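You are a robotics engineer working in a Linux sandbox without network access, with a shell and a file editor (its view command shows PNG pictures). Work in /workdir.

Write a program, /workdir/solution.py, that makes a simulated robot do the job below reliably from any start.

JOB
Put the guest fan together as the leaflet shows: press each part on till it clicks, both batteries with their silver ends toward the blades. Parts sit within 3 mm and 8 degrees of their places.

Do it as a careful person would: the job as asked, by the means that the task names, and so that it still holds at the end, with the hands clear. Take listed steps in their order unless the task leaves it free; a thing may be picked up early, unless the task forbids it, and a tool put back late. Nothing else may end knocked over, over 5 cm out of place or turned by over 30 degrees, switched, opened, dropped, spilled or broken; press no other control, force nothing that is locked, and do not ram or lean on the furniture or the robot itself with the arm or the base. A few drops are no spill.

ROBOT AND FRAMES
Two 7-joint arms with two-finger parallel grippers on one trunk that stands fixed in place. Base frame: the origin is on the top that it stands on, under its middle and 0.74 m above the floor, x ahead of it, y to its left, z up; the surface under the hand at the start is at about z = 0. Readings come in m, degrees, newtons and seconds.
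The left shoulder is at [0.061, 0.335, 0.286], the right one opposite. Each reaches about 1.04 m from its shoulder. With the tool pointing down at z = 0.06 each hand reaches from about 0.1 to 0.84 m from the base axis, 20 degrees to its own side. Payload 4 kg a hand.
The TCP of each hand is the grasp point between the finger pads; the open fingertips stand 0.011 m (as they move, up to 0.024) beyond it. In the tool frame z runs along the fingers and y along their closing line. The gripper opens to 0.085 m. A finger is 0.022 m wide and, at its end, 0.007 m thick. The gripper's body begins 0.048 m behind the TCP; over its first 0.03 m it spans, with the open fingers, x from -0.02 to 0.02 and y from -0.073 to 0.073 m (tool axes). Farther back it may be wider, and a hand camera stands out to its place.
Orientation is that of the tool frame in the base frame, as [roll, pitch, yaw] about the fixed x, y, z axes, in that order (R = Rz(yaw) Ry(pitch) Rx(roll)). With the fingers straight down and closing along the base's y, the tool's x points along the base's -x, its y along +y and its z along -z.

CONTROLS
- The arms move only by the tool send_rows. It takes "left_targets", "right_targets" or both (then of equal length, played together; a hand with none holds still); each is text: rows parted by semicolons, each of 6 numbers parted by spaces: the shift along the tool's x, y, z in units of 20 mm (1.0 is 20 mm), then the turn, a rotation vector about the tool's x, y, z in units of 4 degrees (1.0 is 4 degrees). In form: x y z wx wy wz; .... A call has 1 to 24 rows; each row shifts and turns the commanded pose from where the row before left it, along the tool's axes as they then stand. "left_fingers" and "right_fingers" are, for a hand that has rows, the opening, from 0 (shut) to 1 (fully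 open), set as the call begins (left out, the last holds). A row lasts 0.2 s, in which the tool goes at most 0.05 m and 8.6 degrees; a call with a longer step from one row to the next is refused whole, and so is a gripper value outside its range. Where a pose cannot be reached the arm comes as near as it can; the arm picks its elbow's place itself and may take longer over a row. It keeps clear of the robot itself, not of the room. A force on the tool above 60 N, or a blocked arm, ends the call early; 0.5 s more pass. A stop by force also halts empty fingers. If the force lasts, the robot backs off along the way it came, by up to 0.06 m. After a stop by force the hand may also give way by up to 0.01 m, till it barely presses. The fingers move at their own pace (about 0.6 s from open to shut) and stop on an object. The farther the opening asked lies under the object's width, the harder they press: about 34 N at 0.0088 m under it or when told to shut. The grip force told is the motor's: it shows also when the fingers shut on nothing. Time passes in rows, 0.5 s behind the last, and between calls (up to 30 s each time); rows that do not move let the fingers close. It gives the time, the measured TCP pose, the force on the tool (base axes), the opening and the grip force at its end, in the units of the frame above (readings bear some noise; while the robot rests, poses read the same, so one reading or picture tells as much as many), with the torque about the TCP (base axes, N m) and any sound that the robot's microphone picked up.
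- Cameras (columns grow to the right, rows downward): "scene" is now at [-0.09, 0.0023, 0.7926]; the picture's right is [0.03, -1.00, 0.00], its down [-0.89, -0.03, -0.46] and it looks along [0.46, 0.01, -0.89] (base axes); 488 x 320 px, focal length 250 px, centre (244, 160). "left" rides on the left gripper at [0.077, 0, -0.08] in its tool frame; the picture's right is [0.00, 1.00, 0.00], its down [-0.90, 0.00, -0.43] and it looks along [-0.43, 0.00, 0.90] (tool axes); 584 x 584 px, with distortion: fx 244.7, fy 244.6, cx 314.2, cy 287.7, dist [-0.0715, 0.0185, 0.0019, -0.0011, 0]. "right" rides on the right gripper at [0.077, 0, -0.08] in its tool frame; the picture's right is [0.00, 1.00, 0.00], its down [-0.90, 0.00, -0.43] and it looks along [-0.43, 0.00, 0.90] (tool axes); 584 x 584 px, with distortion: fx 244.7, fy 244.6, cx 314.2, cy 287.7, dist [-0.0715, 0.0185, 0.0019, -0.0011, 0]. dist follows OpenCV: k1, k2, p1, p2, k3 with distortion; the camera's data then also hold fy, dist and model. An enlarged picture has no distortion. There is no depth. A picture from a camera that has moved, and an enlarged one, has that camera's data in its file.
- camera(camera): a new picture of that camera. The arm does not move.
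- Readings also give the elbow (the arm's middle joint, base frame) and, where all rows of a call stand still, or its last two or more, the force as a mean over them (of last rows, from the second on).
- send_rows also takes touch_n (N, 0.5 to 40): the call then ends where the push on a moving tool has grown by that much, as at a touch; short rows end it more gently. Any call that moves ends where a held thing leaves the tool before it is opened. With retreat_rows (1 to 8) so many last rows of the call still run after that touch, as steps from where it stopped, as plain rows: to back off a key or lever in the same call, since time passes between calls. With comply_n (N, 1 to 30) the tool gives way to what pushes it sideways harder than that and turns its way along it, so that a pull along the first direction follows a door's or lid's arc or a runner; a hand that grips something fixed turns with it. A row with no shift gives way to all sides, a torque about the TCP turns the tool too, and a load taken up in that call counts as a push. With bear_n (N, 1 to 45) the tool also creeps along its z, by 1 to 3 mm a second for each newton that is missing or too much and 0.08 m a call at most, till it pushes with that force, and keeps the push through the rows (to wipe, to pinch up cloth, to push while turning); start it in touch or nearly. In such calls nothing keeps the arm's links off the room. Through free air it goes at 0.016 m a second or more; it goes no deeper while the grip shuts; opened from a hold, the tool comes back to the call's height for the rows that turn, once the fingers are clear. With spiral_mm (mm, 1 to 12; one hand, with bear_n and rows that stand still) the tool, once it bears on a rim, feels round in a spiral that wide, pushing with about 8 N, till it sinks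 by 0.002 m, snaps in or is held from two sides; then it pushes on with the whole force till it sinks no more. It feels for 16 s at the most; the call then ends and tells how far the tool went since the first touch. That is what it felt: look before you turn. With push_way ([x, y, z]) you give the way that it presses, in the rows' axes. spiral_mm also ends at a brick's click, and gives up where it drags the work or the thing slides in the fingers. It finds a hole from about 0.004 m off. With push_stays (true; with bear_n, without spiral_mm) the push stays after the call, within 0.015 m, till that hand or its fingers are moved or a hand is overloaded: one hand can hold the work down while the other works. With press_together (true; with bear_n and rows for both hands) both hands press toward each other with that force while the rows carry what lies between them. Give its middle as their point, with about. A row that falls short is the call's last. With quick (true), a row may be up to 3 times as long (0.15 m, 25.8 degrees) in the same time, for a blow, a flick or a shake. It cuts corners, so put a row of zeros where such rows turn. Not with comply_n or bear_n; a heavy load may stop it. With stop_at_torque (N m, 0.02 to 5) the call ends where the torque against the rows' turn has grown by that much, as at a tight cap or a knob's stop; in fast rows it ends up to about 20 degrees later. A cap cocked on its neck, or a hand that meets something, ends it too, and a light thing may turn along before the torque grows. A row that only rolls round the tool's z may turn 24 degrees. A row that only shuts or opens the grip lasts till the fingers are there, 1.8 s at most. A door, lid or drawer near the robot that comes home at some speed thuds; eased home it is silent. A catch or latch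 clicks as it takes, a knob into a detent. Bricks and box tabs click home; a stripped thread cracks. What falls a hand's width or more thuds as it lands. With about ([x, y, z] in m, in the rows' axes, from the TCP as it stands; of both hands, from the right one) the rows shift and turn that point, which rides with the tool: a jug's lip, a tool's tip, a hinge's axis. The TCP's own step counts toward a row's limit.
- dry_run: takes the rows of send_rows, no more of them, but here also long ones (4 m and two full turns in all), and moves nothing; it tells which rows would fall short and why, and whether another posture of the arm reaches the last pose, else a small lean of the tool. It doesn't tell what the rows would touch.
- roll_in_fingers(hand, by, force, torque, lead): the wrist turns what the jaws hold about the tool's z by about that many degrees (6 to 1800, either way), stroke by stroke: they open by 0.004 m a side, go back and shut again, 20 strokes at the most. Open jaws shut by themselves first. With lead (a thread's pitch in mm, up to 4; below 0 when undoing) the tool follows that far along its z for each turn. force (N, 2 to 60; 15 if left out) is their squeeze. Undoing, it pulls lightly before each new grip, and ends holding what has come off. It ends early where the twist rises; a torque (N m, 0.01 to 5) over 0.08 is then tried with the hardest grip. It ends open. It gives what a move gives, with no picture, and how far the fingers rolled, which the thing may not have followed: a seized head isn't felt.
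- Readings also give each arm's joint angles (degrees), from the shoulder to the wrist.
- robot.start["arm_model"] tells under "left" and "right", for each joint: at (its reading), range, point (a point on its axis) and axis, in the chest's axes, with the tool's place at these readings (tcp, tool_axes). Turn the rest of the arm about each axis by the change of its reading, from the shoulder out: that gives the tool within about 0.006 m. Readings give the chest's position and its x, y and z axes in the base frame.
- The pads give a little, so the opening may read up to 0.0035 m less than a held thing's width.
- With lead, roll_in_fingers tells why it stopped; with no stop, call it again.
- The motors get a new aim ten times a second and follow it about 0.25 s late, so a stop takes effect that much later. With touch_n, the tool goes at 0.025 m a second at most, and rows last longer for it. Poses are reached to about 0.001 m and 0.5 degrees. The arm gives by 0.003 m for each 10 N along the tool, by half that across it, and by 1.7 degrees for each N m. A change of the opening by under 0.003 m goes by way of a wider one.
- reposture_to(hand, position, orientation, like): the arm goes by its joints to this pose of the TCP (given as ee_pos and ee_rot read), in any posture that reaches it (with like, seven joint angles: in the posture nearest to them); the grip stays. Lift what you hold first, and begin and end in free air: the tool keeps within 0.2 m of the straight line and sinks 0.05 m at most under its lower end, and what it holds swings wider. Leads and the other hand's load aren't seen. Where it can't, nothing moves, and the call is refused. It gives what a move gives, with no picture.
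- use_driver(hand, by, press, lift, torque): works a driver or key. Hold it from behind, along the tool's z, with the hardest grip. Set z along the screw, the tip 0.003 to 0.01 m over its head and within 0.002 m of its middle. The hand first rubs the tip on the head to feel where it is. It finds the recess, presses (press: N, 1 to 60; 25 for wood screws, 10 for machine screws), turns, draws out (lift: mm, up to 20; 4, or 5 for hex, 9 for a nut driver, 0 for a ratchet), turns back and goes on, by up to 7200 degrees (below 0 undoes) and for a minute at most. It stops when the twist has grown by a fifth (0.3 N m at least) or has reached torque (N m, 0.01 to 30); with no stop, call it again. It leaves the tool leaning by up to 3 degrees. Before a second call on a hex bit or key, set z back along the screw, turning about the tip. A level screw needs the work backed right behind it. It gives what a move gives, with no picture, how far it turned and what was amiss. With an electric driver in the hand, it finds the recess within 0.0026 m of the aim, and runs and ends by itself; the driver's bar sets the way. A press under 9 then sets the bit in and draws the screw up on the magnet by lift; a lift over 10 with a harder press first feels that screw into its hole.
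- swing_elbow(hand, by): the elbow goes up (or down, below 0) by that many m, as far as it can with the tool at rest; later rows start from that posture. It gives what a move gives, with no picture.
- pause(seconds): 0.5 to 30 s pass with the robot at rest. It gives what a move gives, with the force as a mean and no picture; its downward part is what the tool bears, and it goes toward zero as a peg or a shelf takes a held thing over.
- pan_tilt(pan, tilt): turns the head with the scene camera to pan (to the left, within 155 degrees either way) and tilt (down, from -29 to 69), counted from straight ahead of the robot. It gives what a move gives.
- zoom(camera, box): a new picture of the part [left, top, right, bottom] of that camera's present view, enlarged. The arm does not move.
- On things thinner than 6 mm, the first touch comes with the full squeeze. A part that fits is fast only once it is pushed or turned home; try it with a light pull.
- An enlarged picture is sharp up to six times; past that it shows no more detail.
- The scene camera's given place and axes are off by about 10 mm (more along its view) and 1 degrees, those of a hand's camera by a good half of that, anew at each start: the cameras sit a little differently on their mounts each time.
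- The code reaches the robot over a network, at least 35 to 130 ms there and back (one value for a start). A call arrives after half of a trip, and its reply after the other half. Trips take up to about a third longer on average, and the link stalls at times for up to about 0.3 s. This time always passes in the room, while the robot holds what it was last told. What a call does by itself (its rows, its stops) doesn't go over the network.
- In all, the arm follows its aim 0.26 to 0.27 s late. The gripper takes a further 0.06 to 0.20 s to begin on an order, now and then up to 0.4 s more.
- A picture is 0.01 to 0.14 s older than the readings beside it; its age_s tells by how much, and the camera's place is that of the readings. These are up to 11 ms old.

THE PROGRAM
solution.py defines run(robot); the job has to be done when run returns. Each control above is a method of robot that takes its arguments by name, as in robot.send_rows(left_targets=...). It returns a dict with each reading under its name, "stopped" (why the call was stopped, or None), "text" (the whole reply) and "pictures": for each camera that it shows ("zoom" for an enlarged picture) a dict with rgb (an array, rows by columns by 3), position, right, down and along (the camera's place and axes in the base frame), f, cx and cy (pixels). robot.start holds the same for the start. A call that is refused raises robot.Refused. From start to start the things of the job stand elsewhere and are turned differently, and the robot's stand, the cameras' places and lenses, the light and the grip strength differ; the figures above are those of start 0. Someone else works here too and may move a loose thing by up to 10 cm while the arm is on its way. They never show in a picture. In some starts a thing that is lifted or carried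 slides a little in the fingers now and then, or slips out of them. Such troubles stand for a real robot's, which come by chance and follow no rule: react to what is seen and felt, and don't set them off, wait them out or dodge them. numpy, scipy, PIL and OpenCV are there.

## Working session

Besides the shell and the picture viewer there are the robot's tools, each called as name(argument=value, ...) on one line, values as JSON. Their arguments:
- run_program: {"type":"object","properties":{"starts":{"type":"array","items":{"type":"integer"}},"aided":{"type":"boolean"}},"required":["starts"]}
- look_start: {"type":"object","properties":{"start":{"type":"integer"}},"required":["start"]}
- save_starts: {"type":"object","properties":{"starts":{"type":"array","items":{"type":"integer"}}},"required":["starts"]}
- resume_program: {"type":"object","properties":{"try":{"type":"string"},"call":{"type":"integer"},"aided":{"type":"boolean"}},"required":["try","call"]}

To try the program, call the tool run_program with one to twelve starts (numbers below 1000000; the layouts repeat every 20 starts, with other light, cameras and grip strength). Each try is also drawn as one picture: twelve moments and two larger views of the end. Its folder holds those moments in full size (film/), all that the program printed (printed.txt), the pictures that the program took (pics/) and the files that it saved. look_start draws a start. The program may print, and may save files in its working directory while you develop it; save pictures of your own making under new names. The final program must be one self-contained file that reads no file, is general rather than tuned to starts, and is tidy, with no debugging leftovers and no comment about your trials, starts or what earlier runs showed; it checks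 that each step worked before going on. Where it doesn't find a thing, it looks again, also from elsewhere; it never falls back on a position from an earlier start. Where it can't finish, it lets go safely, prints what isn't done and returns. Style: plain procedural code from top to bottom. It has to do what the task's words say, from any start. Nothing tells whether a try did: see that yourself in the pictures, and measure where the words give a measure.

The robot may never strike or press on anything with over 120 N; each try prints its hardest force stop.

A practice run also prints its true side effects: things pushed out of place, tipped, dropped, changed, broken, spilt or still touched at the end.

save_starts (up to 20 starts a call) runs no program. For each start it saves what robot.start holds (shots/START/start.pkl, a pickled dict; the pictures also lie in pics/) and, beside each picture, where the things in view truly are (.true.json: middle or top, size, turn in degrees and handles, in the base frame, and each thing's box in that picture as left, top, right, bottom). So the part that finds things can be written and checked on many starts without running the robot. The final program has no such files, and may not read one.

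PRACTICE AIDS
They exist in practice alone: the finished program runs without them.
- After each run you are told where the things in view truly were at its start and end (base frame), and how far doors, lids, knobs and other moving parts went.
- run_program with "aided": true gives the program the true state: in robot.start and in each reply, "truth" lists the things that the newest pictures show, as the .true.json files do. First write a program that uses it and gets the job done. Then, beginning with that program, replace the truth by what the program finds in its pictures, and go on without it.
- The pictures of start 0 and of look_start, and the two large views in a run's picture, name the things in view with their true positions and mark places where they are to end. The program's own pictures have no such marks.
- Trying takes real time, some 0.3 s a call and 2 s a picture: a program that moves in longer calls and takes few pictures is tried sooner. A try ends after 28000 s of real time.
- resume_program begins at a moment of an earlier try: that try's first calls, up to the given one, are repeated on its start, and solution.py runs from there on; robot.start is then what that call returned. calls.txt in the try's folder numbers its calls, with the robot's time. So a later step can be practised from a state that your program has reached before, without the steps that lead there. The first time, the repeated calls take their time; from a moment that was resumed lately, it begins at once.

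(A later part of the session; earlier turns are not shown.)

```bash
cd /workdir && cat src/p4.py src/dev.py src/aid.py
```

```text
# ---------------------------------------------------------------- choosing grips

def seat_of(step):
    _, along, height = STEPS[step]
    return chain(state["body"], (np.array([along, 0.0, height]), np.eye(3)))


def obstacles(but=None):
    """Points along the upper edges of all that stands on the table."""
    things = [thing for thing in state["things"] if thing is not but]
    points = [placed(thing["pose"], FOOTPRINTS[thing["kind"]]) for thing in things]
    body = FOOTPRINTS["body"] + [0, 0, 0.012 * (state["step"] > 3)]
    return np.concatenate(points + [placed(state["body"], body)])


def finger_gap(pose, grip, points):
    """How near the open fingers come to these points."""
    x, y, z = placed(inverse(pose), points).T
    above = fingertip(grip["opening"]) - z
    outer = grip["opening"] / 2 + np.interp(above, [0.002, 0.006, 0.02, 0.07], [0.007, 0.012, 0.014, 0.05])
    return float(np.maximum(np.maximum(abs(x) - FINGER_HALF_WIDTH, abs(y) - outer), -above).min(initial=1.0))


def make_grip(kind, yaw, lean, shift, slack, width=None):
    """A way to hold a part: the tool's pose in the part's frame, and the opening to come down with."""
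    part = PARTS[kind]
    width = width or part["width"]
    R = tool_axes(yaw, lean)
    low_corner = FINGER_HALF_WIDTH * abs(R[2, 0]) - shift * R[2, 0]
    tips = max(part["tip"], part["least"] + low_corner) * UP + shift * R[:, 0]
    cost = (lean / 20) ** 2 + (abs(shift) / 0.004) ** 2 * (kind != "switch cap") + (0.014 - slack) / 0.006
    return dict(pose=(tips - fingertip(width) * R[:, 2], R), width=width, opening=width + slack, cost=cost,
                name=(kind, yaw, lean, shift, width))


def grips_for(kind):
    leans = {"cover": (-12, 0, 12, 25, 38), "battery": (-10, 0, 10)}.get(kind, (-15, -8, 0, 8, 15, 22))
    shifts = {"switch cap": (-0.0042, 0.0042, 0.006), "cover": (0,), "battery": (-0.002, 0, 0.002)}.get(kind, (-0.003, 0, 0.003))
    return [make_grip(kind, yaw, lean, shift, slack) for yaw in ((0, 180) if kind == "battery" else (0,))
            for lean in leans for shift in shifts for slack in (0.012, 0.005)]


def spare_grips_for(kind):
    """Grips that do for moving a part to a better place, though not for fitting it."""
    if kind == "battery":
        return [make_grip(kind, yaw, lean, shift, 0.012, width=0.051)
                for yaw in (90, -90) for lean in (-15, 0, 15, 25) for shift in (-0.005, 0, 0.005)]
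    if kind == "cover":
        return [make_grip(kind, 0, lean, shift, 0.008) for lean in (-10, 0, 10) for shift in (-0.02, 0.02)]
    return []


def slot_height(grip, spin):
    """How far above its seat the switch cap is when the fingers are about to meet the guard or the cover."""
    edges = np.array([[-0.0087, 0, 0.0222], [-0.011, 0, 0.0254], [0.009, 0, 0.018]])
    pose = chain((np.zeros(3), turn("z", spin)), grip["pose"])
    for height in np.arange(0.005, 0.03, 0.0005):
        if finger_gap(raised(pose, height), grip, edges) > 0.001:
            break
    return height


def failures(hand, tool):
    """How often this hand has failed in about this pose during the present step."""
    return sum(hand == other and np.linalg.norm(tool[0] - bad[0]) < 0.03 and np.trace(tool[1].T @ bad[1]) > 2.85
               for other, bad in state["failed"])


def easiest_spin(hand, pose, grip, spins, points=None):
    """The cost and the turn with which the hand best holds a part at this pose."""
    choices = []
    for spin in spins:
        tool = chain(spun(pose, spin), grip["pose"])
        cost = max(strain(hand, tool), strain(hand, raised(tool, 0.065)))
        if points is not None and cost < 30:
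            cost += min(12.0, (max(0.0, 0.004 - finger_gap(tool, grip, points)) / 0.0016) ** 2)
            cost += 6 * failures(hand, tool)
        choices.append((cost, spin))
    return min(choices)


def easiest_seating(hand, grip, step):
    kind = STEPS[step][0]
    if kind != "switch cap":
        return easiest_spin(hand, seat_of(step), grip, PARTS[kind]["spins"])
    return min((easiest_spin(hand, seat_of(step), grip, [spin])[0] + (slot_height(grip, spin) / 0.008) ** 3, spin)
               for spin in (0, 180))


def near(points, position, distance):
    return points[np.linalg.norm(points[:, :2] - position[:2], axis=1) < distance]


def best_pick(thing, grips, step=None):
    """The cost, hand, grip and turn for picking a thing up; with a step, for fitting it too."""
    points = near(obstacles(but=thing), thing["pose"][0], 0.075)
    choices = []
    for hand in HANDS:
        for grip in grips:
            cost, spin = easiest_spin(hand, thing["pose"], grip, PARTS[thing["kind"]]["spins"], points)
            if step is not None and cost < 30:
                cost += easiest_seating(hand, grip, step)[0]
            choices.append((cost + grip["cost"] + 0.4 * state["parked"][hand], hand, grip, spin))
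    return min(choices, key=lambda choice: choice[0])


def free_spots(kind, close_to, but=None):
    """Places on the bare table or on a tray with room for this part, the nearest and most central first."""
    points = obstacles(but)
    room = np.linalg.norm(FOOTPRINTS[kind][:, :2], axis=1).max() + 0.022
    spots = []
    for x in np.arange(0.16, 0.47, 0.02):
        for y in np.arange(-0.36, 0.37, 0.02):
            spot = np.array([x, y, 0.0])
            inside = [thing for thing in state["things"] if thing["kind"] in ("guard", "rotor") and thing is not but]
            covered = any(np.linalg.norm((pose[0] - spot)[:2]) < 0.06 for pose in [state["body"]] + [t["pose"] for t in inside])
            by_leaflet = state["leaflet"] is not None and placed(inverse(state["leaflet"]), spot)[0] > -room - 0.03
            if not covered and not by_leaflet and not len(near(points, spot, room)):
                spots.append(spot + floor_at(spot) * UP)
    return sorted(spots, key=lambda spot: np.linalg.norm((spot - close_to)[:2]) + 3 * max(0.0, abs(spot[1]) - 0.16))


def best_stopover(hand, kind, grip, step, close_to):
    """A pose to set the held part down at, from which it is easy to fit."""
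    choices = []
    for spot in free_spots(kind, close_to)[:40:8]:
        for spin in range(0, 360, 30):
            pose = (spot, turn("z", spin))
            cost = easiest_spin(hand, pose, grip, [0])[0] + 5 * np.linalg.norm(spot - close_to)
            if len(PARTS[kind]["spins"]) < 3 and cost < 10:
                upright = [g for g in grips_for(kind) if g["cost"] < 0.4]
                cost += best_pick(dict(kind=kind, pose=pose), upright, step)[0]
            choices.append((cost, pose))
    if not choices:
        raise Trouble("there is no room to set the %s down" % kind)
    return min(choices, key=lambda choice: choice[0])[1]


# ---------------------------------------------------------------- handling parts

def holding(hand):
    held = state["held"]
    return held is not None and reading(hand, "finger_force") > 8 and \
        -0.004 < reading(hand, "gripper_width") - held["grip"]["width"] < 0.003


def tool_for(part_pose):
    """The tool's pose that has the held part at this pose."""
    return chain(part_pose, inverse(state["held"]["in_hand"]))


def held_pose(hand):
    return chain(measured(hand), state["held"]["in_hand"])


def push(hand):
    return reading(hand, "wrist_force")[2]


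def pick_up(hand, thing, grip, spin):
    kind = thing["kind"]
    tool = chain(spun(thing["pose"], spin), grip["pose"])
    travel(hand, raised(tool, 0.085), opening=grip["opening"])
    pictures = [look(hand, kind, thing["pose"], 0.025)]
    pose = measure_part(kind, thing["pose"], pictures, 0.028)
    clear = PARTS[kind]["height"] - PARTS[kind]["tip"] + 0.008
    move(hand, [raised(chain(spun(pose, spin), grip["pose"]), clear)], step=0.02)
    pictures.append(look(hand, kind, pose, 0.006))
    thing["pose"] = measure_part(kind, pose, pictures, 0.004)
    pose = spun(thing["pose"], spin)
    tool = chain(pose, grip["pose"])
    state["failed"].append((hand, tool))
    move(hand, [raised(tool, clear)], step=0.01)
    if follow(hand, [tool], step=0.003, touch_n=4) and measured(hand)[0][2] > tool[0][2] + 0.0015:
        raise Trouble("a finger came down on something beside the %s" % kind)
    settle(hand, tool, within=0.0005, tries=4)
    set_fingers(hand, 0.0)
    found, nominal = chain(inverse(measured(hand)), pose), inverse(grip["pose"])
    lean = np.degrees(Rotation.from_matrix(found[1] @ nominal[1].T).as_rotvec()[1])
    state["held"] = dict(kind=kind, hand=hand, grip=grip, came_from=pose, in_hand=(found[0] * [1, 0, 1], turn("y", lean) @ nominal[1]))
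    state["things"] = [other for other in state["things"] if other is not thing]
    if not holding(hand):
        raise Trouble("the fingers did not get hold of the %s" % kind)
    state["failed"].pop()
    move(hand, [raised(state["aim"][hand], CARRY_HEIGHT - pose[0][2])], step=0.012)
    check_held(hand)


def carry(hand, part_pose):
    """Bring the held part over this pose."""
    lift_to(hand, measured(hand)[0][2] + CARRY_HEIGHT - held_pose(hand)[0][2] - 0.002)
    travel(hand, tool_for(raised(part_pose, CARRY_HEIGHT - part_pose[0][2])))
    if not holding(hand):
        raise Trouble("the %s is no longer held" % state["held"]["kind"])


def let_go(hand):
    """Take the load off the fingers, open them a little and draw them up."""
    if push(hand) > 3:
        follow(hand, [raised(state["aim"][hand], min(0.008, (push(hand) - 2) / 3000))])
    set_fingers(hand, state["held"]["grip"]["width"] + 0.008)
    state["held"] = None
    move(hand, [raised(state["aim"][hand], 0.025)], step=0.008)
    lift_to(hand, 0.11)


def set_down(hand, pose):
    """Stand the held part on the table or on a tray. Returns whether the place was free."""
    kind = state["held"]["kind"]
    carry(hand, pose)
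    follow(hand, [tool_for(raised(pose, 0.012))], step=0.005, touch_n=3) or \
        follow(hand, [tool_for(raised(pose, -0.007))], step=0.0015, touch_n=3)
    landed = held_pose(hand)
    if landed[0][2] > pose[0][2] + 0.0065:
        return False
    let_go(hand)
    state["things"].append(dict(kind=kind, pose=(np.r_[landed[0][:2], floor_at(landed[0])], turn("z", heading(landed[1][:, 0])))))
    return True


def line_up(hand, step, spin, height):
    """Bring the held part just over its seat, looking at the fan and at the part on the way."""
    kind = STEPS[step][0]
    carry(hand, spun(seat_of(step), spin))
    before = seat_of(step)[0]
    measure_body(hand, step, 0.025)
    if np.linalg.norm(seat_of(step)[0] - before) > 0.01:
        cost, spin = easiest_seating(hand, state["held"]["grip"], step)
        if cost > 12:
            raise Trouble("the fan now lies where this hand cannot fit the %s" % kind)
        carry(hand, spun(seat_of(step), spin))
        measure_body(hand, step, 0.01)
    check_held(hand)
    move(hand, [tool_for(raised(spun(seat_of(step), spin), CARRY_HEIGHT - STEPS[step][2]))], step=0.01)
    move(hand, [tool_for(raised(spun(seat_of(step), spin), height))], step=0.005, touch_n=5)
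    before = seat_of(step)[0]
    measure_body(hand, step, 0.004)
    if np.linalg.norm(seat_of(step)[0] - before) > 0.004:
        raise Trouble("the fan has moved")
    check_held(hand)
    seat = spun(seat_of(step), spin)
    move(hand, [tool_for(raised(seat, height))], step=0.005)
    settle(hand, tool_for(raised(seat, height)))
    return seat


def press(hand, above_seat):
    """Push down till it clicks. above_seat() tells how far the part still has to go. Returns whether it clicked."""
    state["heard"] = []
    follow(hand, [raised(state["aim"][hand], -above_seat() - 0.001)], step=0.001, touch_n=9)
    for _ in range(30):
        if clicked() and push(hand) > 6 or push(hand) > (28 if above_seat() < 0.008 else 14) or above_seat() < -0.005:
            break
        follow(hand, [raised(state["aim"][hand], -0.001)], rest=1)
    if not clicked() or abs(above_seat()) > 0.0016: note("press", STEPS[state["step"]][0], clicked(), round(above_seat() * 1e3, 1), reading(hand, "wrist_force"))
    return clicked() and above_seat() < 0.003


def press_on(hand, step):
    """Press the held part home and let go of it."""
    kind, _, seat_height = STEPS[step]
    for _ in range(3):
        spin = easiest_seating(hand, state["held"]["grip"], step)[1]
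        seat = line_up(hand, step, spin, PARTS[kind]["entry"] + 0.005 - seat_height)
        if press(hand, lambda: held_pose(hand)[0][2] - seat[0][2]):
            let_go(hand)
            return
        move(hand, [raised(state["aim"][hand], 0.025)], step=0.005)
    raise Trouble("the %s does not click" % kind)


def set_on_stem(hand, step):
    """The fingers do not fit between guard and cover, so the switch cap is first set loosely on its stem."""
    grip = state["held"]["grip"]
    spin = easiest_seating(hand, grip, step)[1]
    seat = line_up(hand, step, spin, slot_height(grip, spin) + 0.007)
    lowest = tool_for(raised(seat, slot_height(grip, wrap(heading(seat[1][:, 0]) - heading(state["body"][1][:, 0])))))
    follow(hand, [lowest], step=0.001, touch_n=2.5)
    lowest = raised(lowest, max(0.0, measured(hand)[0][2] - lowest[0][2]))
    if settle(hand, lowest, within=0.00035, tries=14) > 0.001:
        raise Trouble("the switch cap does not come over its stem")
    let_go(hand)


def best_poke(step):
    """The cost, the hand and its pose relative to the seat for pressing the switch cap with a corner of the shut fingers."""
    choices = []
    for yaw, lean, along in ((180, 36, -0.0007), (180, 30, -0.0018), (0, -33, -0.0012), (0, 51, -0.0004)):
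        for roll in (-15, 0, 15):
            R = turn("x", roll) @ tool_axes(yaw, lean)
            corner = R @ [-np.sign(lean) * FINGER_HALF_WIDTH, 0, fingertip(0.0)]
            touch = (np.array([along, 0, PARTS["switch cap"]["height"]]) - corner, R)
            tool = chain(seat_of(step), touch)
            for hand in HANDS:
                cost = max(strain(hand, tool), strain(hand, raised(tool, 0.07))) + 0.4 * state["parked"][hand]
                choices.append((cost + abs(roll) / 8 + (lean < 0) + 200 * abs(along) + 6 * failures(hand, tool), hand, touch))
    return min(choices, key=lambda choice: choice[0])


def poke_home(step):
    """Press the switch cap home where it stands on its stem."""
    cost, hand, touch = best_poke(step)
    note("poke", round(cost, 1), hand, touch[1][:, 2].round(2))
    state["failed"].append((hand, chain(seat_of(step), touch)))
    travel(hand, raised(chain(seat_of(step), touch), 0.07), opening=0.0)
    for shift in (0.0, 0.0008, -0.0008):
        before = seat_of(step)[0]
        measure_body(hand, step, 0.025)
        if np.linalg.norm(seat_of(step)[0] - before) > 0.01:
            state["failed"].pop()
            raise Trouble("the fan has moved")
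        move(hand, [raised(chain(seat_of(step), touch), 0.07)], step=0.01)
        move(hand, [raised(chain(seat_of(step), touch), 0.016)], step=0.005, touch_n=5)
        measure_body(hand, step, 0.004)
        tool = chain(seat_of(step), (touch[0] + [shift, 0, 0], touch[1]))
< truncated lines 318-383 >
...tep"] < len(STEPS) and tries < 8:
        tries += 1
        try:
            if not surveyed:
                make_safe()
                survey()
                surveyed = True
            for hand in HANDS:
                if hand not in state["mounts"]:
                    calibrate(hand)
            if fit_part(state["step"]):
                state.update(step=state["step"] + 1, failed=[])
                tries = 0
        except (Trouble, robot.Refused) as trouble:
            print("Trying again:", trouble)
            surveyed = False
    for _ in range(3):
        try:
            make_safe()
            break
        except (Trouble, robot.Refused) as trouble:
            print("While taking the hands away:", trouble)
    missing = [kind for kind, _, _ in STEPS[state["step"]:]]
    print("Not fitted: " + ", ".join(missing) if missing else "The fan is put together.")


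import pickle
LOG = []
def note(*a):
    print("  %.0f" % state["reading"]["t"], *a)
def log(tag, picture, **more):
    rec = {k: v for k, v in picture.items() if k not in ("rgb", "cache")}
    rec.update(png=cv2.imencode(".png", picture["rgb"][:, :, ::-1])[1], tag=tag, t=state["reading"]["t"], step=state["step"],
               truth=state.get("truth"), body=state["body"], **more)
    if state["held"]: rec["held"] = dict(state["held"])
    with open("log%03d_%s.pkl" % (len(LOG), tag), "wb") as f: pickle.dump(rec, f)
    LOG.append(tag)
_call = call
def call(control, **arguments):
    reply = _call(control, **arguments)
    if "truth" in reply and control in ("camera", "zoom"): state["truth"] = reply["truth"]
    if "left_elbow" in reply:
        for h in HANDS:
            e = reply[h + "_elbow"]
            if (e[2] < 0.3 or abs(e[1]) > 0.6) and not state.get("warned" + h) == state["step"]:
                state["warned" + h] = state["step"]; note("ELBOW", h, e, round(wrist_twist(h, measured(h))))
    for l in reply["text"].splitlines():
        if l.startswith("heard") and "snap" not in l: note(l)
    return reply


def ring(r, z, n=60):
    return np.array([r * towards(a) + z * UP for a in np.arange(n) * 360 / n])
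def box(x0, x1, hy, z):
    xs = np.arange(x0, x1, 0.002); ys = np.arange(-hy, hy, 0.002)
    return np.array([[x, y, z] for x in xs for y in (-hy, hy)] + [[x, y, z] for x in (x0, x1) for y in ys])
FOOTPRINTS = {"motor": ring(.012, .018), "rotor": ring(.044, .008, 120), "rotor cap": ring(.0105, .011), "guard": ring(.056, .016, 160),
              "battery": box(-.025, .025, .007, .012), "cover": box(-.062, .062, .0145, .018), "switch cap": ring(.007, .012),
              "body": np.r_[ring(.052, .026, 160), box(.052, .197, .0145, .018)],
              "tray": np.r_[box(-.14, .14, .12, .012), box(-.135, .135, .115, .012)]}
NAMES = {"fan motor": "motor", "five-blade rotor": "rotor", "rotor cap": "rotor cap", "fan guard": "guard", "blue battery": "battery",
         "battery cover": "cover", "switch cap": "switch cap", "fan body": "body", "fan head tray": "tray", "fan handle tray": "tray",
         "guest fan leaflet": "leaflet"}
FIXED = [[[0.274, 0.043, 0.013], [{'name': 'fan head tray', 'centre': [0.371, 0.295, 0.006], 'yaw': -90.0, 'tilt': 0, 'foot_top_z': [0.0, 0.012]}, {'name': 'guest fan leaflet', 'centre': [0.626, -0.012, 0.133], 'yaw': -91.0, 'tilt': 0, 'foot_top_z': [0.0, 0.265]}, {'name': 'fan handle tray', 'centre': [0.335, -0.306, 0.006], 'yaw': -92.0, 'tilt': 0, 'foot_top_z': [0.0, 0.012]}]], [[0.326, 0.059, 0.013], [{'name': 'fan head tray', 'centre': [0.336, 0.286, 0.006], 'yaw': -75.0, 'tilt': 0, 'foot_top_z': [0.0, 0.012]}, {'name': 'guest fan leaflet', 'centre': [0.645, -0.131, 0.133], 'yaw': -87.0, 'tilt': 0, 'foot_top_z': [0.0, 0.265]}, {'name': 'fan handle tray', 'centre': [0.371, -0.325, 0.006], 'yaw': -90.0, 'tilt': 0, 'foot_top_z': [0.0, 0.012]}]], [[0.246, -0.062, 0.013], [{'name': 'guest fan leaflet', 'centre': [0.602, -0.03, 0.133], 'yaw': -93.0,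 'tilt': 0, 'foot_top_z': [0.0, 0.265]}, {'name': 'fan handle tray', 'centre': [0.312, -0.286, 0.006], 'yaw': -89.0, 'tilt': 0, 'foot_top_z': [0.0, 0.012]}, {'name': 'fan head tray', 'centre': [0.277, 0.286, 0.006], 'yaw': -90.0, 'tilt': 0, 'foot_top_z': [0.0, 0.012]}]], [[0.401, -0.129, 0.013], [{'name': 'guest fan leaflet', 'centre': [0.654, -0.138, 0.133], 'yaw': -90.0, 'tilt': 0, 'foot_top_z': [0.0, 0.265]}, {'name': 'fan head tray', 'centre': [0.347, 0.195, 0.006], 'yaw': -80.0, 'tilt': 0, 'foot_top_z': [0.0, 0.012]}, {'name': 'fan handle tray', 'centre': [0.371, -0.425, 0.006], 'yaw': -90.0, 'tilt': 0, 'foot_top_z': [0.0, 0.012]}]], [[0.44, -0.006, 0.013], [{'name': 'guest fan leaflet', 'centre': [0.653, -0.045, 0.133], 'yaw': -89.0, 'tilt': 0, 'foot_top_z': [0.0, 0.265]}, {'name': 'fan head tray', 'centre': [0.366, 0.278, 0.006], 'yaw': -84.0, 'tilt': 0, 'foot_top_z': [0.0, 0.012]}, {'name': 'fan handle tray', 'centre': [0.346, -0.328, 0.006], 'yaw': -87.0, 'tilt': 0, 'foot_top_z': [0.0, 0.012]}]], [[0.196, 0.05, 0.013], [{'name': 'fan handle tray', 'centre': [0.312, -0.226, 0.006], 'yaw': -91.0, 'tilt': 0, 'foot_top_z': [0.0, 0.012]}, {'name': 'guest fan leaflet', 'centre': [0.597, 0.061, 0.133], 'yaw': -93.0, 'tilt': 0, 'foot_top_z': [0.0, 0.265]}, {'name': 'fan head tray', 'centre': [0.321, 0.345, 0.006], 'yaw': -90.0, 'tilt': 0, 'foot_top_z': [0.0, 0.012]}]], [[0.377, -0.027, 0.013], [{'name': 'guest fan leaflet', 'centre': [0.648, -0.096, 0.133], 'yaw': -90.0, 'tilt': 0, 'foot_top_z': [0.0, 0.265]}, {'name': 'fan head tray', 'centre': [0.358, 0.275, 0.006], 'yaw': -89.0, 'tilt': 0, 'foot_top_z': [0.0, 0.012]}, {'name': 'fan handle tray', 'centre': [0.375, -0.333, 0.006], 'yaw': -91.0, 'tilt': 0, 'foot_top_z': [0.0, 0.012]}]], [[0.304, -0.048, 0.013], [{'name':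 'guest fan leaflet', 'centre': [0.542, 0.057, 0.133], 'yaw': -91.0, 'tilt': 0, 'foot_top_z': [0.0, 0.265]}, {'name': 'fan head tray', 'centre': [0.272, 0.289, 0.006], 'yaw': -90.0, 'tilt': 0, 'foot_top_z': [0.0, 0.012]}, {'name': 'fan handle tray', 'centre': [0.321, -0.322, 0.006], 'yaw': -94.0, 'tilt': 0, 'foot_top_z': [0.0, 0.012]}]], [[0.347, -0.019, 0.013], [{'name': 'guest fan leaflet', 'centre': [0.644, 0.022, 0.133], 'yaw': -85.0, 'tilt': 0, 'foot_top_z': [0.0, 0.265]}, {'name': 'fan head tray', 'centre': [0.33, 0.289, 0.006], 'yaw': -95.0, 'tilt': 0, 'foot_top_z': [0.0, 0.012]}, {'name': 'fan handle tray', 'centre': [0.34, -0.331, 0.006], 'yaw': -77.0, 'tilt': 0, 'foot_top_z': [0.0, 0.012]}]], [[0.388, 0.141, 0.013], [{'name': 'guest fan leaflet', 'centre': [0.634, 0.129, 0.133], 'yaw': -88.0, 'tilt': 0, 'foot_top_z': [0.0, 0.265]}, {'name': 'fan head tray', 'centre': [0.348, 0.409, 0.006], 'yaw': -92.0, 'tilt': 0, 'foot_top_z': [0.0, 0.012]}, {'name': 'fan handle tray', 'centre': [0.34, -0.186, 0.006], 'yaw': -75.0, 'tilt': 0, 'foot_top_z': [0.0, 0.012]}]], [[0.293, 0.057, 0.013], [{'name': 'fan head tray', 'centre': [0.36, 0.39, 0.006], 'yaw': -86.0, 'tilt': 0, 'foot_top_z': [0.0, 0.012]}, {'name': 'fan handle tray', 'centre': [0.371, -0.225, 0.006], 'yaw': -90.0, 'tilt': 0, 'foot_top_z': [0.0, 0.012]}, {'name': 'guest fan leaflet', 'centre': [0.668, 0.07, 0.133], 'yaw': -89.0, 'tilt': 0, 'foot_top_z': [0.0, 0.265]}]], [[0.329, 0.083, 0.013], [{'name': 'fan head tray', 'centre': [0.371, 0.395, 0.006], 'yaw': -90.0, 'tilt': 0, 'foot_top_z': [0.0, 0.012]}, {'name': 'fan handle tray', 'centre': [0.347, -0.188, 0.006], 'yaw': -87.0, 'tilt': 0, 'foot_top_z': [0.0, 0.012]}, {'name': 'guest fan leaflet', 'centre': [0.663, 0.171, 0.133], 'yaw': -91.0, 'tilt': 0, 'foot_top_z':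 [0.0, 0.265]}]], [[0.196, 0.035, 0.013], [{'name': 'guest fan leaflet', 'centre': [0.581, -0.087, 0.133], 'yaw': -89.0, 'tilt': 0, 'foot_top_z': [0.0, 0.265]}, {'name': 'fan handle tray', 'centre': [0.32, -0.318, 0.006], 'yaw': -88.0, 'tilt': 0, 'foot_top_z': [0.0, 0.012]}, {'name': 'fan head tray', 'centre': [0.319, 0.254, 0.006], 'yaw': -91.0, 'tilt': 0, 'foot_top_z': [0.0, 0.012]}]], [[0.29, -0.011, 0.013], [{'name': 'guest fan leaflet', 'centre': [0.606, 0.076, 0.133], 'yaw': -94.0, 'tilt': 0, 'foot_top_z': [0.0, 0.265]}, {'name': 'fan head tray', 'centre': [0.302, 0.314, 0.006], 'yaw': -90.0, 'tilt': 0, 'foot_top_z': [0.0, 0.012]}, {'name': 'fan handle tray', 'centre': [0.31, -0.31, 0.006], 'yaw': -84.0, 'tilt': 0, 'foot_top_z': [0.0, 0.012]}]], [[0.385, -0.004, 0.013], [{'name': 'fan head tray', 'centre': [0.35, 0.28, 0.006], 'yaw': -83.0, 'tilt': 0, 'foot_top_z': [0.0, 0.012]}, {'name': 'guest fan leaflet', 'centre': [0.652, -0.02, 0.133], 'yaw': -94.0, 'tilt': 0, 'foot_top_z': [0.0, 0.265]}, {'name': 'fan handle tray', 'centre': [0.331, -0.342, 0.006], 'yaw': -111.0, 'tilt': 0, 'foot_top_z': [0.0, 0.012]}]], [[0.251, 0.058, 0.013], [{'name': 'guest fan leaflet', 'centre': [0.615, 0.047, 0.133], 'yaw': -91.0, 'tilt': 0, 'foot_top_z': [0.0, 0.265]}, {'name': 'fan head tray', 'centre': [0.318, 0.337, 0.006], 'yaw': -89.0, 'tilt': 0, 'foot_top_z': [0.0, 0.012]}, {'name': 'fan handle tray', 'centre': [0.321, -0.225, 0.006], 'yaw': -90.0, 'tilt': 0, 'foot_top_z': [0.0, 0.012]}]], [[0.334, 0.065, 0.013], [{'name': 'fan head tray', 'centre': [0.338, 0.342, 0.006], 'yaw': -87.0, 'tilt': 0, 'foot_top_z': [0.0, 0.012]}, {'name': 'fan handle tray', 'centre': [0.334, -0.237, 0.006], 'yaw': -87.0, 'tilt': 0, 'foot_top_z': [0.0, 0.012]}, {'name': 'guest fan leaflet', 'centre':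 [0.655, 0.07, 0.133], 'yaw': -85.0, 'tilt': 0, 'foot_top_z': [0.0, 0.265]}]], [[0.324, 0.049, 0.013], [{'name': 'guest fan leaflet', 'centre': [0.59, -0.005, 0.133], 'yaw': -91.0, 'tilt': 0, 'foot_top_z': [0.0, 0.265]}, {'name': 'fan handle tray', 'centre': [0.329, -0.242, 0.006], 'yaw': -90.0, 'tilt': 0, 'foot_top_z': [0.0, 0.012]}, {'name': 'fan head tray', 'centre': [0.325, 0.35, 0.006], 'yaw': -94.0, 'tilt': 0, 'foot_top_z': [0.0, 0.012]}]], [[0.356, 0.031, 0.013], [{'name': 'fan head tray', 'centre': [0.376, 0.298, 0.006], 'yaw': -91.0, 'tilt': 0, 'foot_top_z': [0.0, 0.012]}, {'name': 'guest fan leaflet', 'centre': [0.659, 0.016, 0.133], 'yaw': -91.0, 'tilt': 0, 'foot_top_z': [0.0, 0.265]}, {'name': 'fan handle tray', 'centre': [0.332, -0.288, 0.006], 'yaw': -84.0, 'tilt': 0, 'foot_top_z': [0.0, 0.012]}]], [[0.358, -0.04, 0.013], [{'name': 'fan handle tray', 'centre': [0.377, -0.322, 0.006], 'yaw': -93.0, 'tilt': 0, 'foot_top_z': [0.0, 0.012]}, {'name': 'fan head tray', 'centre': [0.347, 0.242, 0.006], 'yaw': -91.0, 'tilt': 0, 'foot_top_z': [0.0, 0.012]}, {'name': 'guest fan leaflet', 'centre': [0.637, 0.092, 0.133], 'yaw': -90.0, 'tilt': 0, 'foot_top_z': [0.0, 0.265]}]]]
def true_things(truth):
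    out = []
    for t in truth:
        kind = NAMES[t["name"]]; c = np.array(t["centre"], float); u = towards(t["yaw"]); R = turn("z", t["yaw"])
        p = np.r_[c[:2], t["foot_top_z"][0]]
        if kind == "body": p = p - 0.0725 * u
        if kind == "rotor": p = p - 0.003 * u
        if kind in ("tray", "leaflet"): R = turn("z", t["yaw"] + 90)
        if kind == "leaflet": p = p - 0.097 * R[:, 0]
        if kind == "cover" and t["tilt"] > 3: p[2] = c[2] - 0.009
        out.append(dict(kind=kind, pose=(p, R), tilt=t["tilt"]))
    return out
def floor_at(p):
    return TRAY_FLOOR * any(t["kind"] == "tray" and (abs(placed(inverse(t["pose"]), p)[:2]) < TRAY_HALF).all() for t in state["things"])
def survey():
    for h in HANDS: park(h)
    call("pan_tilt", pan=0, tilt=62)
    view = call("camera", camera="scene")["pictures"]["scene"]; log("wide", view)
    seen = {(t["name"], tuple(t["centre"])): t for t in state["truth"]}
    for x0, x1 in ((0.03, 0.31), (0.31, 0.64)):
        for y0, y1 in ((-0.63, -0.21), (-0.21, 0.21), (0.21, 0.63)):
            log("tile", enlarge("scene", view, np.array([[x, y, 0.012] for x in (x0 - .01, x1 + .01) for y in (y0 - .01, y1 + .01)])))
            seen.update({(t["name"], tuple(t["centre"])): t for t in state["truth"]})
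    if "fixed" not in state:
        b = [t["centre"] for t in seen.values() if t["name"] == "fan body"][0]
        state["fixed"] = min(FIXED, key=lambda f: np.linalg.norm(np.subtract(f[0], b)))[1]
    things = true_things([t for t in seen.values() if "tray" not in t["name"] and "leaf" not in t["name"]] + state["fixed"])
    state["body"] = [t["pose"] for t in things if t["kind"] == "body"][0]
    state["leaflet"] = [t["pose"] for t in things if t["kind"] == "leaflet"][0]
    seats = [(STEPS[s][0], seat_of(s)[0]) for s in range(state["step"])]
    state["things"] = [t for t in things if t["kind"] not in ("body", "leaflet") and not any(k == t["kind"] and np.linalg.norm(p - t["pose"][0]) < 0.006 for k, p in seats)]
    if len(LOG) > 8: note("survey", [(t["kind"], (t["pose"][0] * 1e3).round().tolist(), t["tilt"]) for t in state["things"] if t["kind"] == STEPS[state["step"]][0]])
def look(hand, kind, pose, margin):
    F = FOOTPRINTS[kind][::5]
    picture = close_up(hand, placed(pose, np.r_[F * [1, 1, 0], F * [1, 1, 0] * (0.2 if kind in ("guard", "rotor", "motor") else 1) + PARTS[kind]["height"] * UP]), margin)
    log("part", picture, kind=kind, guess=pose, hand=hand, margin=margin)
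    return picture
def measure_part(kind, guess, pictures, reach):
    L = [t for t in true_things(state["truth"]) if t["kind"] == kind and np.linalg.norm(t["pose"][0] - guess[0]) < reach and t["tilt"] < 15]
    if not L: raise Trouble("the %s is not where it was" % kind)
    pose = min(L, key=lambda t: np.linalg.norm(t["pose"][0] - guess[0]))["pose"]
    return pose if len(PARTS[kind]["spins"]) < 3 else (pose[0], guess[1])
def measure_body(hand, step, margin):
    F = FOOTPRINTS["body"]; F = F[F[:, 0] < 0.155] if step < 4 else F[F[:, 0] > 0.03]
    picture = close_up(hand, placed(state["body"], F[::4]), margin)
    log("body", picture, hand=hand, margin=margin)
    L = [t for t in true_things(state["truth"]) if t["kind"] == "body"]
    if not L: raise Trouble("the fan is not where it was")
    if np.linalg.norm(L[0]["pose"][0] - state["body"][0]) > 0.01: note("BODY MOVED", (L[0]["pose"][0] - state["body"][0]).round(3), margin)
    state["body"] = L[0]["pose"]
def check_held(hand):
    held = state["held"]; kind = held["kind"]; pose = held_pose(hand)
    if not holding(hand): raise Trouble("the %s is no longer held" % kind)
    F = FOOTPRINTS[kind][::5]
    picture = close_up(hand, placed(pose, np.r_[F * [1, 1, 0], F * [1, 1, 0] * (0.2 if kind in ("guard", "rotor", "motor") else 1) + PARTS[kind]["height"] * UP]), 0.006)
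    log("held", picture, kind=kind, guess=pose, hand=hand)
    L = [t for t in true_things(state["truth"]) if t["kind"] == kind and np.linalg.norm(t["pose"][0] - pose[0]) < 0.02]
    if L:
        d = pose[1].T @ (L[0]["pose"][0] - pose[0])
        if np.linalg.norm(d) > 0.002 or L[0]["tilt"] > 3:
            note("SLID", kind, (d * 1e3).round(1), L[0]["tilt"])
            if L[0]["tilt"] > 6: raise Trouble("the %s has turned in the fingers" % kind)
            held["in_hand"] = (placed(inverse(measured(hand)), L[0]["pose"][0]) * [1, 0, 1], held["in_hand"][1])
```

```bash
cd /workdir && cat tv.py tsv.py tsv2.py tpart.py theld.py tbody.py lg.py; ls runs; ls
```

```text
import glob,sys,time
from lg import load,sheet
import os
src=''.join(open('src/%s.py'%n).read() for n in ('p1','p2','p3','p3a','p3c') if os.path.exists('src/%s.py'%n))
exec(compile(src,'src','exec'))
_a=open('src/aid.py').read()
exec(_a[_a.index('NAMES ='):_a.index('def floor_at')])
np.set_printoptions(precision=2,suppress=True,linewidth=200)
RUNS=['017_start42']+['022_start%d'%s for s in (40,45,47,49,51,52)]
def logs(tag,runs=RUNS):
    return [load(f) for r in runs for f in sorted(glob.glob('runs/%s/log*_%s.pkl'%(r,tag)))]
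def truth_of(r,kind,near):
    L=[t for t in true_things(r['truth'] or []) if t['kind']==kind]
    return min(L,key=lambda t:np.linalg.norm(t['pose'][0]-near)) if L else None
def overlay(r,model,pose,col=(255,255,0),im=None,gain=1.6):
    if im is None: im=np.clip(r["rgb"].astype(float)*gain,0,255).astype(np.uint8)
    for p in contour(r,model,pose)[1]: cv2.circle(im,tuple(np.round(p*4).astype(int)),4,col,-1,cv2.LINE_AA,2)
    return im
def fingers(r):
    r['in_front']=[(r['tool'],finger_planes(r['opening']))]
    return r
def rectify(r,pose,x0,x1,y0,y1,z,s=8,gain=1.5,grid=10):
    X,Y=np.meshgrid(np.arange(x0,x1,1/s),np.arange(y1,y0,-1/s))
    px=project(r,placed(pose,np.stack([X,Y,X*0+z],-1).reshape(-1,3)/1000)).reshape(X.shape+(2,)).astype(np.float32)
    im=np.clip(cv2.remap(r['rgb'],px[...,0],px[...,1],cv2.INTER_CUBIC).astype(float)*gain,0,255).astype(np.uint8)
    if grid:
        for x in np.arange(np.ceil(x0/grid)*grid,x1,grid):
            for y in np.arange(np.ceil(y0/grid)*grid,y1,grid): cv2.circle(im,(int((x-x0)*s),int((y1-y)*s)),1,(255,0,255),-1)
            cv2.putText(im,'%d'%x,(int((x-x0)*s)-6,im.shape[0]-3),0,.35,(255,0,255),1)
    return im
from mos import *
import pickle
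def truth_all(s):
    seen={(t['name'],tuple(t['centre'])):t for r in [s['wide']]+s['tiles'] for t in (r['truth'] or [])}
    return true_things(list(seen.values()))
def uniq():
    out=[];keys=set()
    for s in surveys():
        T=truth_all(s);k=(s['run'],s['step'],str(sorted((t['kind'],t['pose'][0].round(2).tolist()) for t in T)))
        if k not in keys: keys.add(k);s['truth']=T;s['top']=from_above(s['tiles'],(0.02,0.68),(-0.64,0.64));out.append(s)
    return out
if __name__=='__main__':
    S=uniq();print(len(S),[(s['run'][4:],s['step'],len(s['truth'])) for s in S])
    ims=[]
    for s in S[::2][:12]:
        m=colour_masks(s['top']);im=(s['top']['rgb']*0.6).astype(np.uint8)
        for k,c in dict(dark=(40,40,90),beige=(255,255,0),teal=(0,255,0),orange=(255,0,0),blue=(0,120,255)).items(): im[m[k]>0]=c
        ims.append(im)
    sheet(ims,3,.52)
from tsv import *
S=uniq()
for s in S:
    t0=time.time()
    p=s['top'];m=colour_masks(p);state.update(things=[],step=s['step']);T=s['truth']
    b=[t for t in T if t['kind']=='body'][0]['pose']
    fx=true_things(min(FIXED,key=lambda f:np.linalg.norm(np.subtract(f[0],[t['centre'] for r in [s0 for s0 in S if s0['run']==s['run']][0]['tiles'] for t in r['truth'] if t['name']=='fan body'][0])))[1])
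    sc,lf=find_leaflet(p);paint_out(p,m['free'],placed(lf,LEAFLET_CORNERS),8)
    tr=find_trays(p,m);state['things']=[dict(kind='tray',pose=q) for a,q in tr]
    F=sorted(find_fan(p,m),key=lambda f:-f[0]);fb=F[0][1];C=chain(b,inverse(fb))
    def err(q,kind,TT): return min(np.linalg.norm((chain(C,q)[0]-t['pose'][0])[:2]) for t in TT if t['kind']==kind)*1e3
    def show(L,kind,TT=T): return ' '.join('%d%s'%(a*100,'*%d'%err(q,kind,TT) if err(q,kind,TT)<25 else '') for a,q in sorted(L,key=lambda f:-f[0])[:4 if kind=='battery' else 3])
    out='%s/%d L %d*%d T %s F %s (%d,%.0f)'%(s['run'][9:],s['step'],sc*100,err(lf,'leaflet',fx),show(tr,'tray',fx),show(F,'body'),np.linalg.norm(C[0]+C[1]@b[0]-b[0])*1e3,heading(C[1][:,0]))
    left={k for k,_,_ in STEPS[s['step']:]};keep=m['free'].copy()
    for kind in ('guard','cover','rotor','battery','switch cap','rotor cap','motor'):
        if kind not in left: continue
        if kind in('guard','rotor cap'):
            if kind=='guard': keep=m['free'].copy()
            paint_out(p,m['free'],placed(fb,np.r_[circle(.052,0),circle(.056,.035)]));paint_out(p,m['free'],placed(fb,block(.05,.197,-.015,.015,0,.02)))
        if kind=='battery': m['free']=keep
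        L=find_parts(p,m,kind);out+=' | %s %s'%(kind[0]+kind[-1],show(L,kind))
        if kind not in('rotor cap',):
            for a,q in sorted(L,key=lambda f:-f[0])[:1+(kind=='battery')]: paint_out(p,m['free'],placed(q,SHAPES[kind]['points']));paint_out(p,keep,placed(q,SHAPES[kind]['points'])) if 'keep' in dir() else 0
        if kind=='rotor' or 'guard' not in left: keep=m['free'].copy() if 'guard' not in left else keep
    print(out,'%.1fs'%(time.time()-t0))
from tv import *
import tv
rng=np.random.default_rng(int(sys.argv[1]))
P=[fingers(r) for r in logs('part')];res=[]
def log_fit(kind,ag,pose): res.append((ag,pose))
tv.log_fit=log_fit
out={}
for a,b in zip(P,P[1:]):
    if not(a['kind']==b['kind'] and a['margin']>0.01 and b['margin']<0.01): continue
    k=a['kind'];t=truth_of(a,k,a['guess'][0]);tb=truth_of(b,k,b['guess'][0])
    if not t: continue
    g=(t['pose'][0]+np.r_[rng.uniform(-.018,.018,2),0],t['pose'][1]@turn('z',rng.normal(0,1.5)));res.clear();t0=time.time()
    try:
        p=measure_part(k,g,[a],.028);p2=measure_part(k,p,[a,b],.004)
        d1,d2=(p[0]-t['pose'][0])*1e3,(p2[0]-t['pose'][0])*1e3
        s='%d/%d %.1f/%.1f z%.1f'%(res[0][0]*100,res[1][0]*100,np.hypot(*d1[:2]),np.hypot(*d2[:2]),d2[2])+(' tilt %.0f/%d'%(tilt_of(p2),t['tilt']) if tilt_of(p2)>0 or t['tilt']>2 else '')
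    except Trouble as e: s='FAIL %s %s moved %d'%([round(r[0],2) for r in res],a['file'][9:23],np.linalg.norm(tb['pose'][0]-t['pose'][0])*1e3 if tb else -1)
    out.setdefault(k,[]).append(s+(' %.0fs'%(time.time()-t0) if time.time()-t0>2 else ''))
for k in out: print(k,' | '.join(out[k]))
from tv import *
H=[fingers(r) for r in logs('held')];prev=None;ims=[]
for r in H:
    k=r['kind'];g=r['guess'];t=truth_of(r,k,g[0]);tool=r['tool']
    if k=='rotor' :
        g=max(search(r,SHAPES[k],g,.001,range(0,72,2)),key=lambda x:0) if 0 else (g[0],search(r,SHAPES[k],g,.001,range(0,72,2))[1][1])
    fr=(placed(tool,[0,0,.018]),tool[1])
    pose,ag=refine([r],SHAPES[k],g,[.001,.0005,.001,.5,2,.5+2*(k=='rotor')],fr)
    d=tool[1].T@(pose[0]-g[0])*1e3;rv=np.degrees(Rotation.from_matrix(tool[1].T@pose[1]@g[1].T@tool[1]).as_rotvec())
    key=(r['file'].split('/')[1][9:],k,r['step'])
    if key!=prev: print('\n',key,end=' ')
    prev=key
    print('| %d'%(ag[0]*100),' '.join('%.1f'%v for v in np.r_[d,rv[1]]),'(T %s %d)'%((tool[1].T@(t['pose'][0]-g[0])*1e3).round(),t['tilt']) if t and (np.linalg.norm(t['pose'][0]-g[0])>.002 or t['tilt']>2) else '',end=' ')
from tv import *
rng=np.random.default_rng(0)
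def occl(r):
    fingers(r)
    if r.get('held'):
        k=r['held']['kind']
        r['in_front'].append((chain(r['tool'],r['held']['in_hand']),SHAPES[k]['planes'] if k!='rotor' else shape([lathe((44,0),(44,8),(12,17))])['planes']))
    return r
prev=None;ref=None;ims=[];lab=[]
for r in [occl(r) for r in logs('body')]:
    run=r['file'].split('/')[1][9:];st=r['step'];t=truth_of(r,'body',np.zeros(3))
    if not t: continue
    if run!=prev or np.linalg.norm(ref[0]-t['pose'][0])>.003: ref=t['pose'];print('\n',run,end=' ')
    prev=run
    M=fan_shape(st);g=(ref[0]+np.r_[rng.normal(0,.0015,2),0],ref[1]@turn('z',rng.normal(0,.4)))
    seat=np.array([STEPS[st][1],0,0])
    sc,p=search(r,M,g,.006)
    p,ag=refine([r],M,p,[.002,.002,0,0,0,.7],(placed(p,seat),p[1]))
    d=ref[1].T@(placed(p,seat)-placed(ref,seat))*1e3
    print('|%d:%d n%d %.1f %.1f %.1f'%(st,ag[0]*100,len(contour(r,M,p)[0]),d[0],d[1],wrap(heading(p[1][:,0])-heading(ref[1][:,0]))),end=' ')
    if st<3 and ag[0]>.6: ref=p
    if np.linalg.norm(d)>2.6 and len(ims)<16: ims.append(overlay(r,M,p,gain=1.2));lab.append('%s %d %s'%(run,st,d[:2].round(1)))
sheet(ims,4,.85,labels=lab)
import pickle,glob,cv2,sys,numpy as np
def load(f):
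    r=pickle.load(open(f,'rb'));r['rgb']=cv2.imdecode(r['png'],1)[:,:,::-1].copy();r['file']=f;return r
def sheet(ims,n,sc,out='m.png',labels=None):
    ims=[cv2.resize(i[:,:,::-1],None,fx=sc,fy=sc,interpolation=cv2.INTER_AREA) for i in ims]
    H=max(i.shape[0] for i in ims);W=max(i.shape[1] for i in ims)
    M=np.zeros((H*((len(ims)+n-1)//n),W*n,3),np.uint8)
    for k,i in enumerate(ims):
        if labels: cv2.putText(i,labels[k],(3,12),0,0.42,(0,255,255),1)
        M[k//n*H:k//n*H+i.shape[0],k%n*W:k%n*W+i.shape[1]]=i
    cv2.imwrite(out,M)
if __name__=='__main__':
    run,t0,t1,n,sc=sys.argv[1],float(sys.argv[2]),float(sys.argv[3]),int(sys.argv[4]),float(sys.argv[5])
    R=[load(f) for f in sorted(glob.glob('runs/%s/log*.pkl'%run))];R=[r for r in R if t0<=r['t']<=t1 and r['tag']!='tile']
    sheet([r['rgb'] for r in R],n,sc,labels=['%s %.0f'%(r['file'].split('/')[-1][3:-4],r['t']) for r in R])
002_start0
003_start0
004_start0
005_start0
006_start0
007_start12
007_start5
008_start20
008_start21
008_start22
008_start23
008_start24
008_start25
008_start26
008_start27
008_start28
008_start29
009_start2
010_start2
011_start2
012_start2
013_start2
014_start2
015_start42
016_start42
017_start42
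018_start42
019_start42
020_start42
021_start42
022_start40
022_start45
022_start47
022_start49
022_start51
022_start52
023_start61
023_start63
023_start64
023_start66
023_start68
023_start70
023_start73
023_start74
023_start75
023_start76
023_start77
023_start78
024_start40
ba.py
ba2.py
ba3.py
base.py
base2.py
cal0.pkl
devutil.py
fitbody.py
fitbody2.py
fitdim.py
gaps.py
gaps2.py
geo1.py
geo2.py
geo3.py
geo4.py
lay.py
lg.py
m.png
m2.png
mk.sh
mont.py
mos.py
pics
reach.py
runs
shots
solution.py
src
start0
tbody.py
theld.py
tpart.py
tsv.py
tsv2.py
tv.py
```

```bash
cd /workdir && sed -n 305,406p src/p4.py; cat mos.py; cat runs/024_start40/printed.txt | head -20
```

```text
    note("poke", round(cost, 1), hand, touch[1][:, 2].round(2))
    state["failed"].append((hand, chain(seat_of(step), touch)))
    travel(hand, raised(chain(seat_of(step), touch), 0.07), opening=0.0)
    for shift in (0.0, 0.0008, -0.0008):
        before = seat_of(step)[0]
        measure_body(hand, step, 0.025)
        if np.linalg.norm(seat_of(step)[0] - before) > 0.01:
            state["failed"].pop()
            raise Trouble("the fan has moved")
        move(hand, [raised(chain(seat_of(step), touch), 0.07)], step=0.01)
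        move(hand, [raised(chain(seat_of(step), touch), 0.016)], step=0.005, touch_n=5)
        measure_body(hand, step, 0.004)
        tool = chain(seat_of(step), (touch[0] + [shift, 0, 0], touch[1]))
        move(hand, [raised(tool, 0.012)], step=0.005)
        settle(hand, raised(tool, 0.012))
        home = press(hand, lambda: measured(hand)[0][2] - tool[0][2])
        move(hand, [raised(state["aim"][hand], 0.025)], step=0.008)
        move(hand, [raised(tool, 0.07)], step=0.02)
        if home:
            return
    raise Trouble("the switch cap does not click")


def fit_part(step):
    """One try at a step of the leaflet. Returns whether it is done; if not, the part was moved to a better place."""
    kind = STEPS[step][0]
    if not any(thing["kind"] == kind for thing in state["things"]):
        survey()
    candidates = [thing for thing in state["things"] if thing["kind"] == kind]
    if not candidates:
        raise Trouble("the %s is nowhere to be seen" % kind)
    if kind == "switch cap" and any(np.linalg.norm((thing["pose"][0] - seat_of(step)[0])[:2]) < 0.009 for thing in candidates):
        poke_home(step)
        return True
    picks = [(best_pick(thing, grips_for(kind), step), thing) for thing in candidates]
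    (cost, hand, grip, spin), thing = min(picks, key=lambda pick: pick[0][0])
    if cost > 4: note("plan", kind, round(cost, 1), hand, grip["name"][1:4], spin)
    if cost > 8:
        spare = best_pick(thing, grips_for(kind) + spare_grips_for(kind))
        if spare[0] + 5 < cost:
            _, hand, grip, spin = spare
            note("relay", round(spare[0], 1), hand, grip["name"][1:], spin)
            pick_up(hand, thing, grip, spin)
            if not set_down(hand, best_stopover(hand, kind, grip, step, thing["pose"][0])):
                raise Trouble("the place for the %s is not free" % kind)
            return False
    pick_up(hand, thing, grip, spin)
    if kind == "switch cap":
        set_on_stem(hand, step)
        poke_home(step)
    else:
        press_on(hand, step)
    return True


def make_safe():
    """Set down what is held, open the hands and take them up."""
    held = state["held"]
    if held and holding(held["hand"]):
        hand, kind = held["hand"], held["kind"]
        spots = free_spots(kind, held["came_from"][0])
        for pose in [held["came_from"]] + [(spot, held["came_from"][1]) for spot in spots[:30:10]]:
            if set_down(hand, pose):
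                break
    if state["held"]:
        let_go(state["held"]["hand"])
    for hand in HANDS:
        if state["aim"][hand][0][2] < 0.08:
            follow(hand, [raised(state["aim"][hand], 0.012)], step=0.005)
            set_fingers(hand, reading(hand, "gripper_width") + 0.012 * (reading(hand, "gripper_width") > 0.005))
        park(hand)


def run(robot):
    state.update(robot=robot, reading=robot.start, heard=[], parked=dict.fromkeys(HANDS, False), leaflet=None,
                 body=None, things=[], held=None, failed=[], step=0, mounts={})
    state["aim"] = {hand: measured(hand) for hand in HANDS}
    surveyed, tries = False, 0
    while state["step"] < len(STEPS) and tries < 8:
        tries += 1
        try:
            if not surveyed:
                make_safe()
                survey()
                surveyed = True
            for hand in HANDS:
                if hand not in state["mounts"]:
                    calibrate(hand)
            if fit_part(state["step"]):
                state.update(step=state["step"] + 1, failed=[])
                tries = 0
        except (Trouble, robot.Refused) as trouble:
            print("Trying again:", trouble)
            surveyed = False
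    for _ in range(3):
        try:
            make_safe()
            break
        except (Trouble, robot.Refused) as trouble:
            print("While taking the hands away:", trouble)
    missing = [kind for kind, _, _ in STEPS[state["step"]:]]
    print("Not fitted: " + ", ".join(missing) if missing else "The fan is put together.")
from tv import *
def surveys():
    out=[]
    for run in sorted(glob.glob('runs/02[23]_*'))+['runs/017_start42']:
        cur=None
        for f in sorted(glob.glob(run+'/log*_wide.pkl')+glob.glob(run+'/log*_tile.pkl')):
            r=load(f)
            if r['tag']=='wide': cur=dict(run=run[5:],wide=r,tiles=[],step=r['step']);out.append(cur)
            else: cur['tiles'].append(r)
    return out
def mosaic(tiles,s=0.001,z=0.008):
    X,Y=np.meshgrid(np.arange(0.68,0.02,-s),np.arange(0.64,-0.64,-s),indexing='ij')
    P=np.stack([X,Y,X*0+z],-1).reshape(-1,3);out=np.zeros(X.shape+(3,),np.uint8);best=np.zeros(X.shape)
    for t in tiles:
        px=project(t,P).reshape(X.shape+(2,)).astype(np.float32);h,w=t['rgb'].shape[:2]
        d=np.minimum(np.minimum(px[...,0],w-1-px[...,0]),np.minimum(px[...,1],h-1-px[...,1]))
        m=d>best;best[m]=d[m];out[m]=cv2.remap(t['rgb'],px[...,0],px[...,1],cv2.INTER_LINEAR)[m]
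    return out
if __name__=='__main__':
    S=surveys();print([(s['run'],len(s['tiles']),s['step']) for s in S])
    sheet([mosaic(s['tiles']) for s in S if len(s['tiles'])==12][:6],2,.78)
[ 76.5  -0.1 -80. ]
a [ 76.64  -0.   -80.47] [ 0.4 -0.1 -0.1] b [ 76.6  -0.1 -80.3] [0.5 0.4 0.4] c [ 76.6  -0.1 -80.3] [0.5 0.4 0.4]
a [ 76.44  -0.11 -80.47] [-0.8 -0.3 -0.8] b [ 76.6  -0.  -80.1] [-0.5 -0.5  0. ] c [ 76.6  -0.  -80.1] [-0.5 -0.5 -0.1]
a [ 77.04   0.   -79.87] [ 0.3  0.1 -0.8] b [ 76.8   0.  -80.1] [-0.1  0.2 -0.8] c [ 76.9   0.  -80.1] [-0.1  0.2 -0.9]
a [ 7.666e+01  4.000e-02 -7.973e+01] [0.9 1.2 0. ] b [ 76.2  -0.3 -80.2] [ 0.2  1.3 -0.9] c [ 76.3  -0.3 -80.1] [ 0.3  1.3 -0.8]
a [ 76.5   0.  -80.1] [ 0.6  0.1 -0.7] b [ 76.4  -0.1 -80.2] [ 0.5  0.2 -0.8] c [ 76.4  -0.1 -80.2] [ 0.5  0.2 -0.8]
a [ 76.4   0.  -80.2] [ 0.5  0.4 -0.7] b [ 76.4   0.  -80.3] [ 0.5  0.3 -0.7] c [ 76.4   0.  -80.2] [ 0.5  0.3 -0.7]
['stopped', 'text', '13.90 times; it has an f, cx and cy of its own', 'pictures']
```

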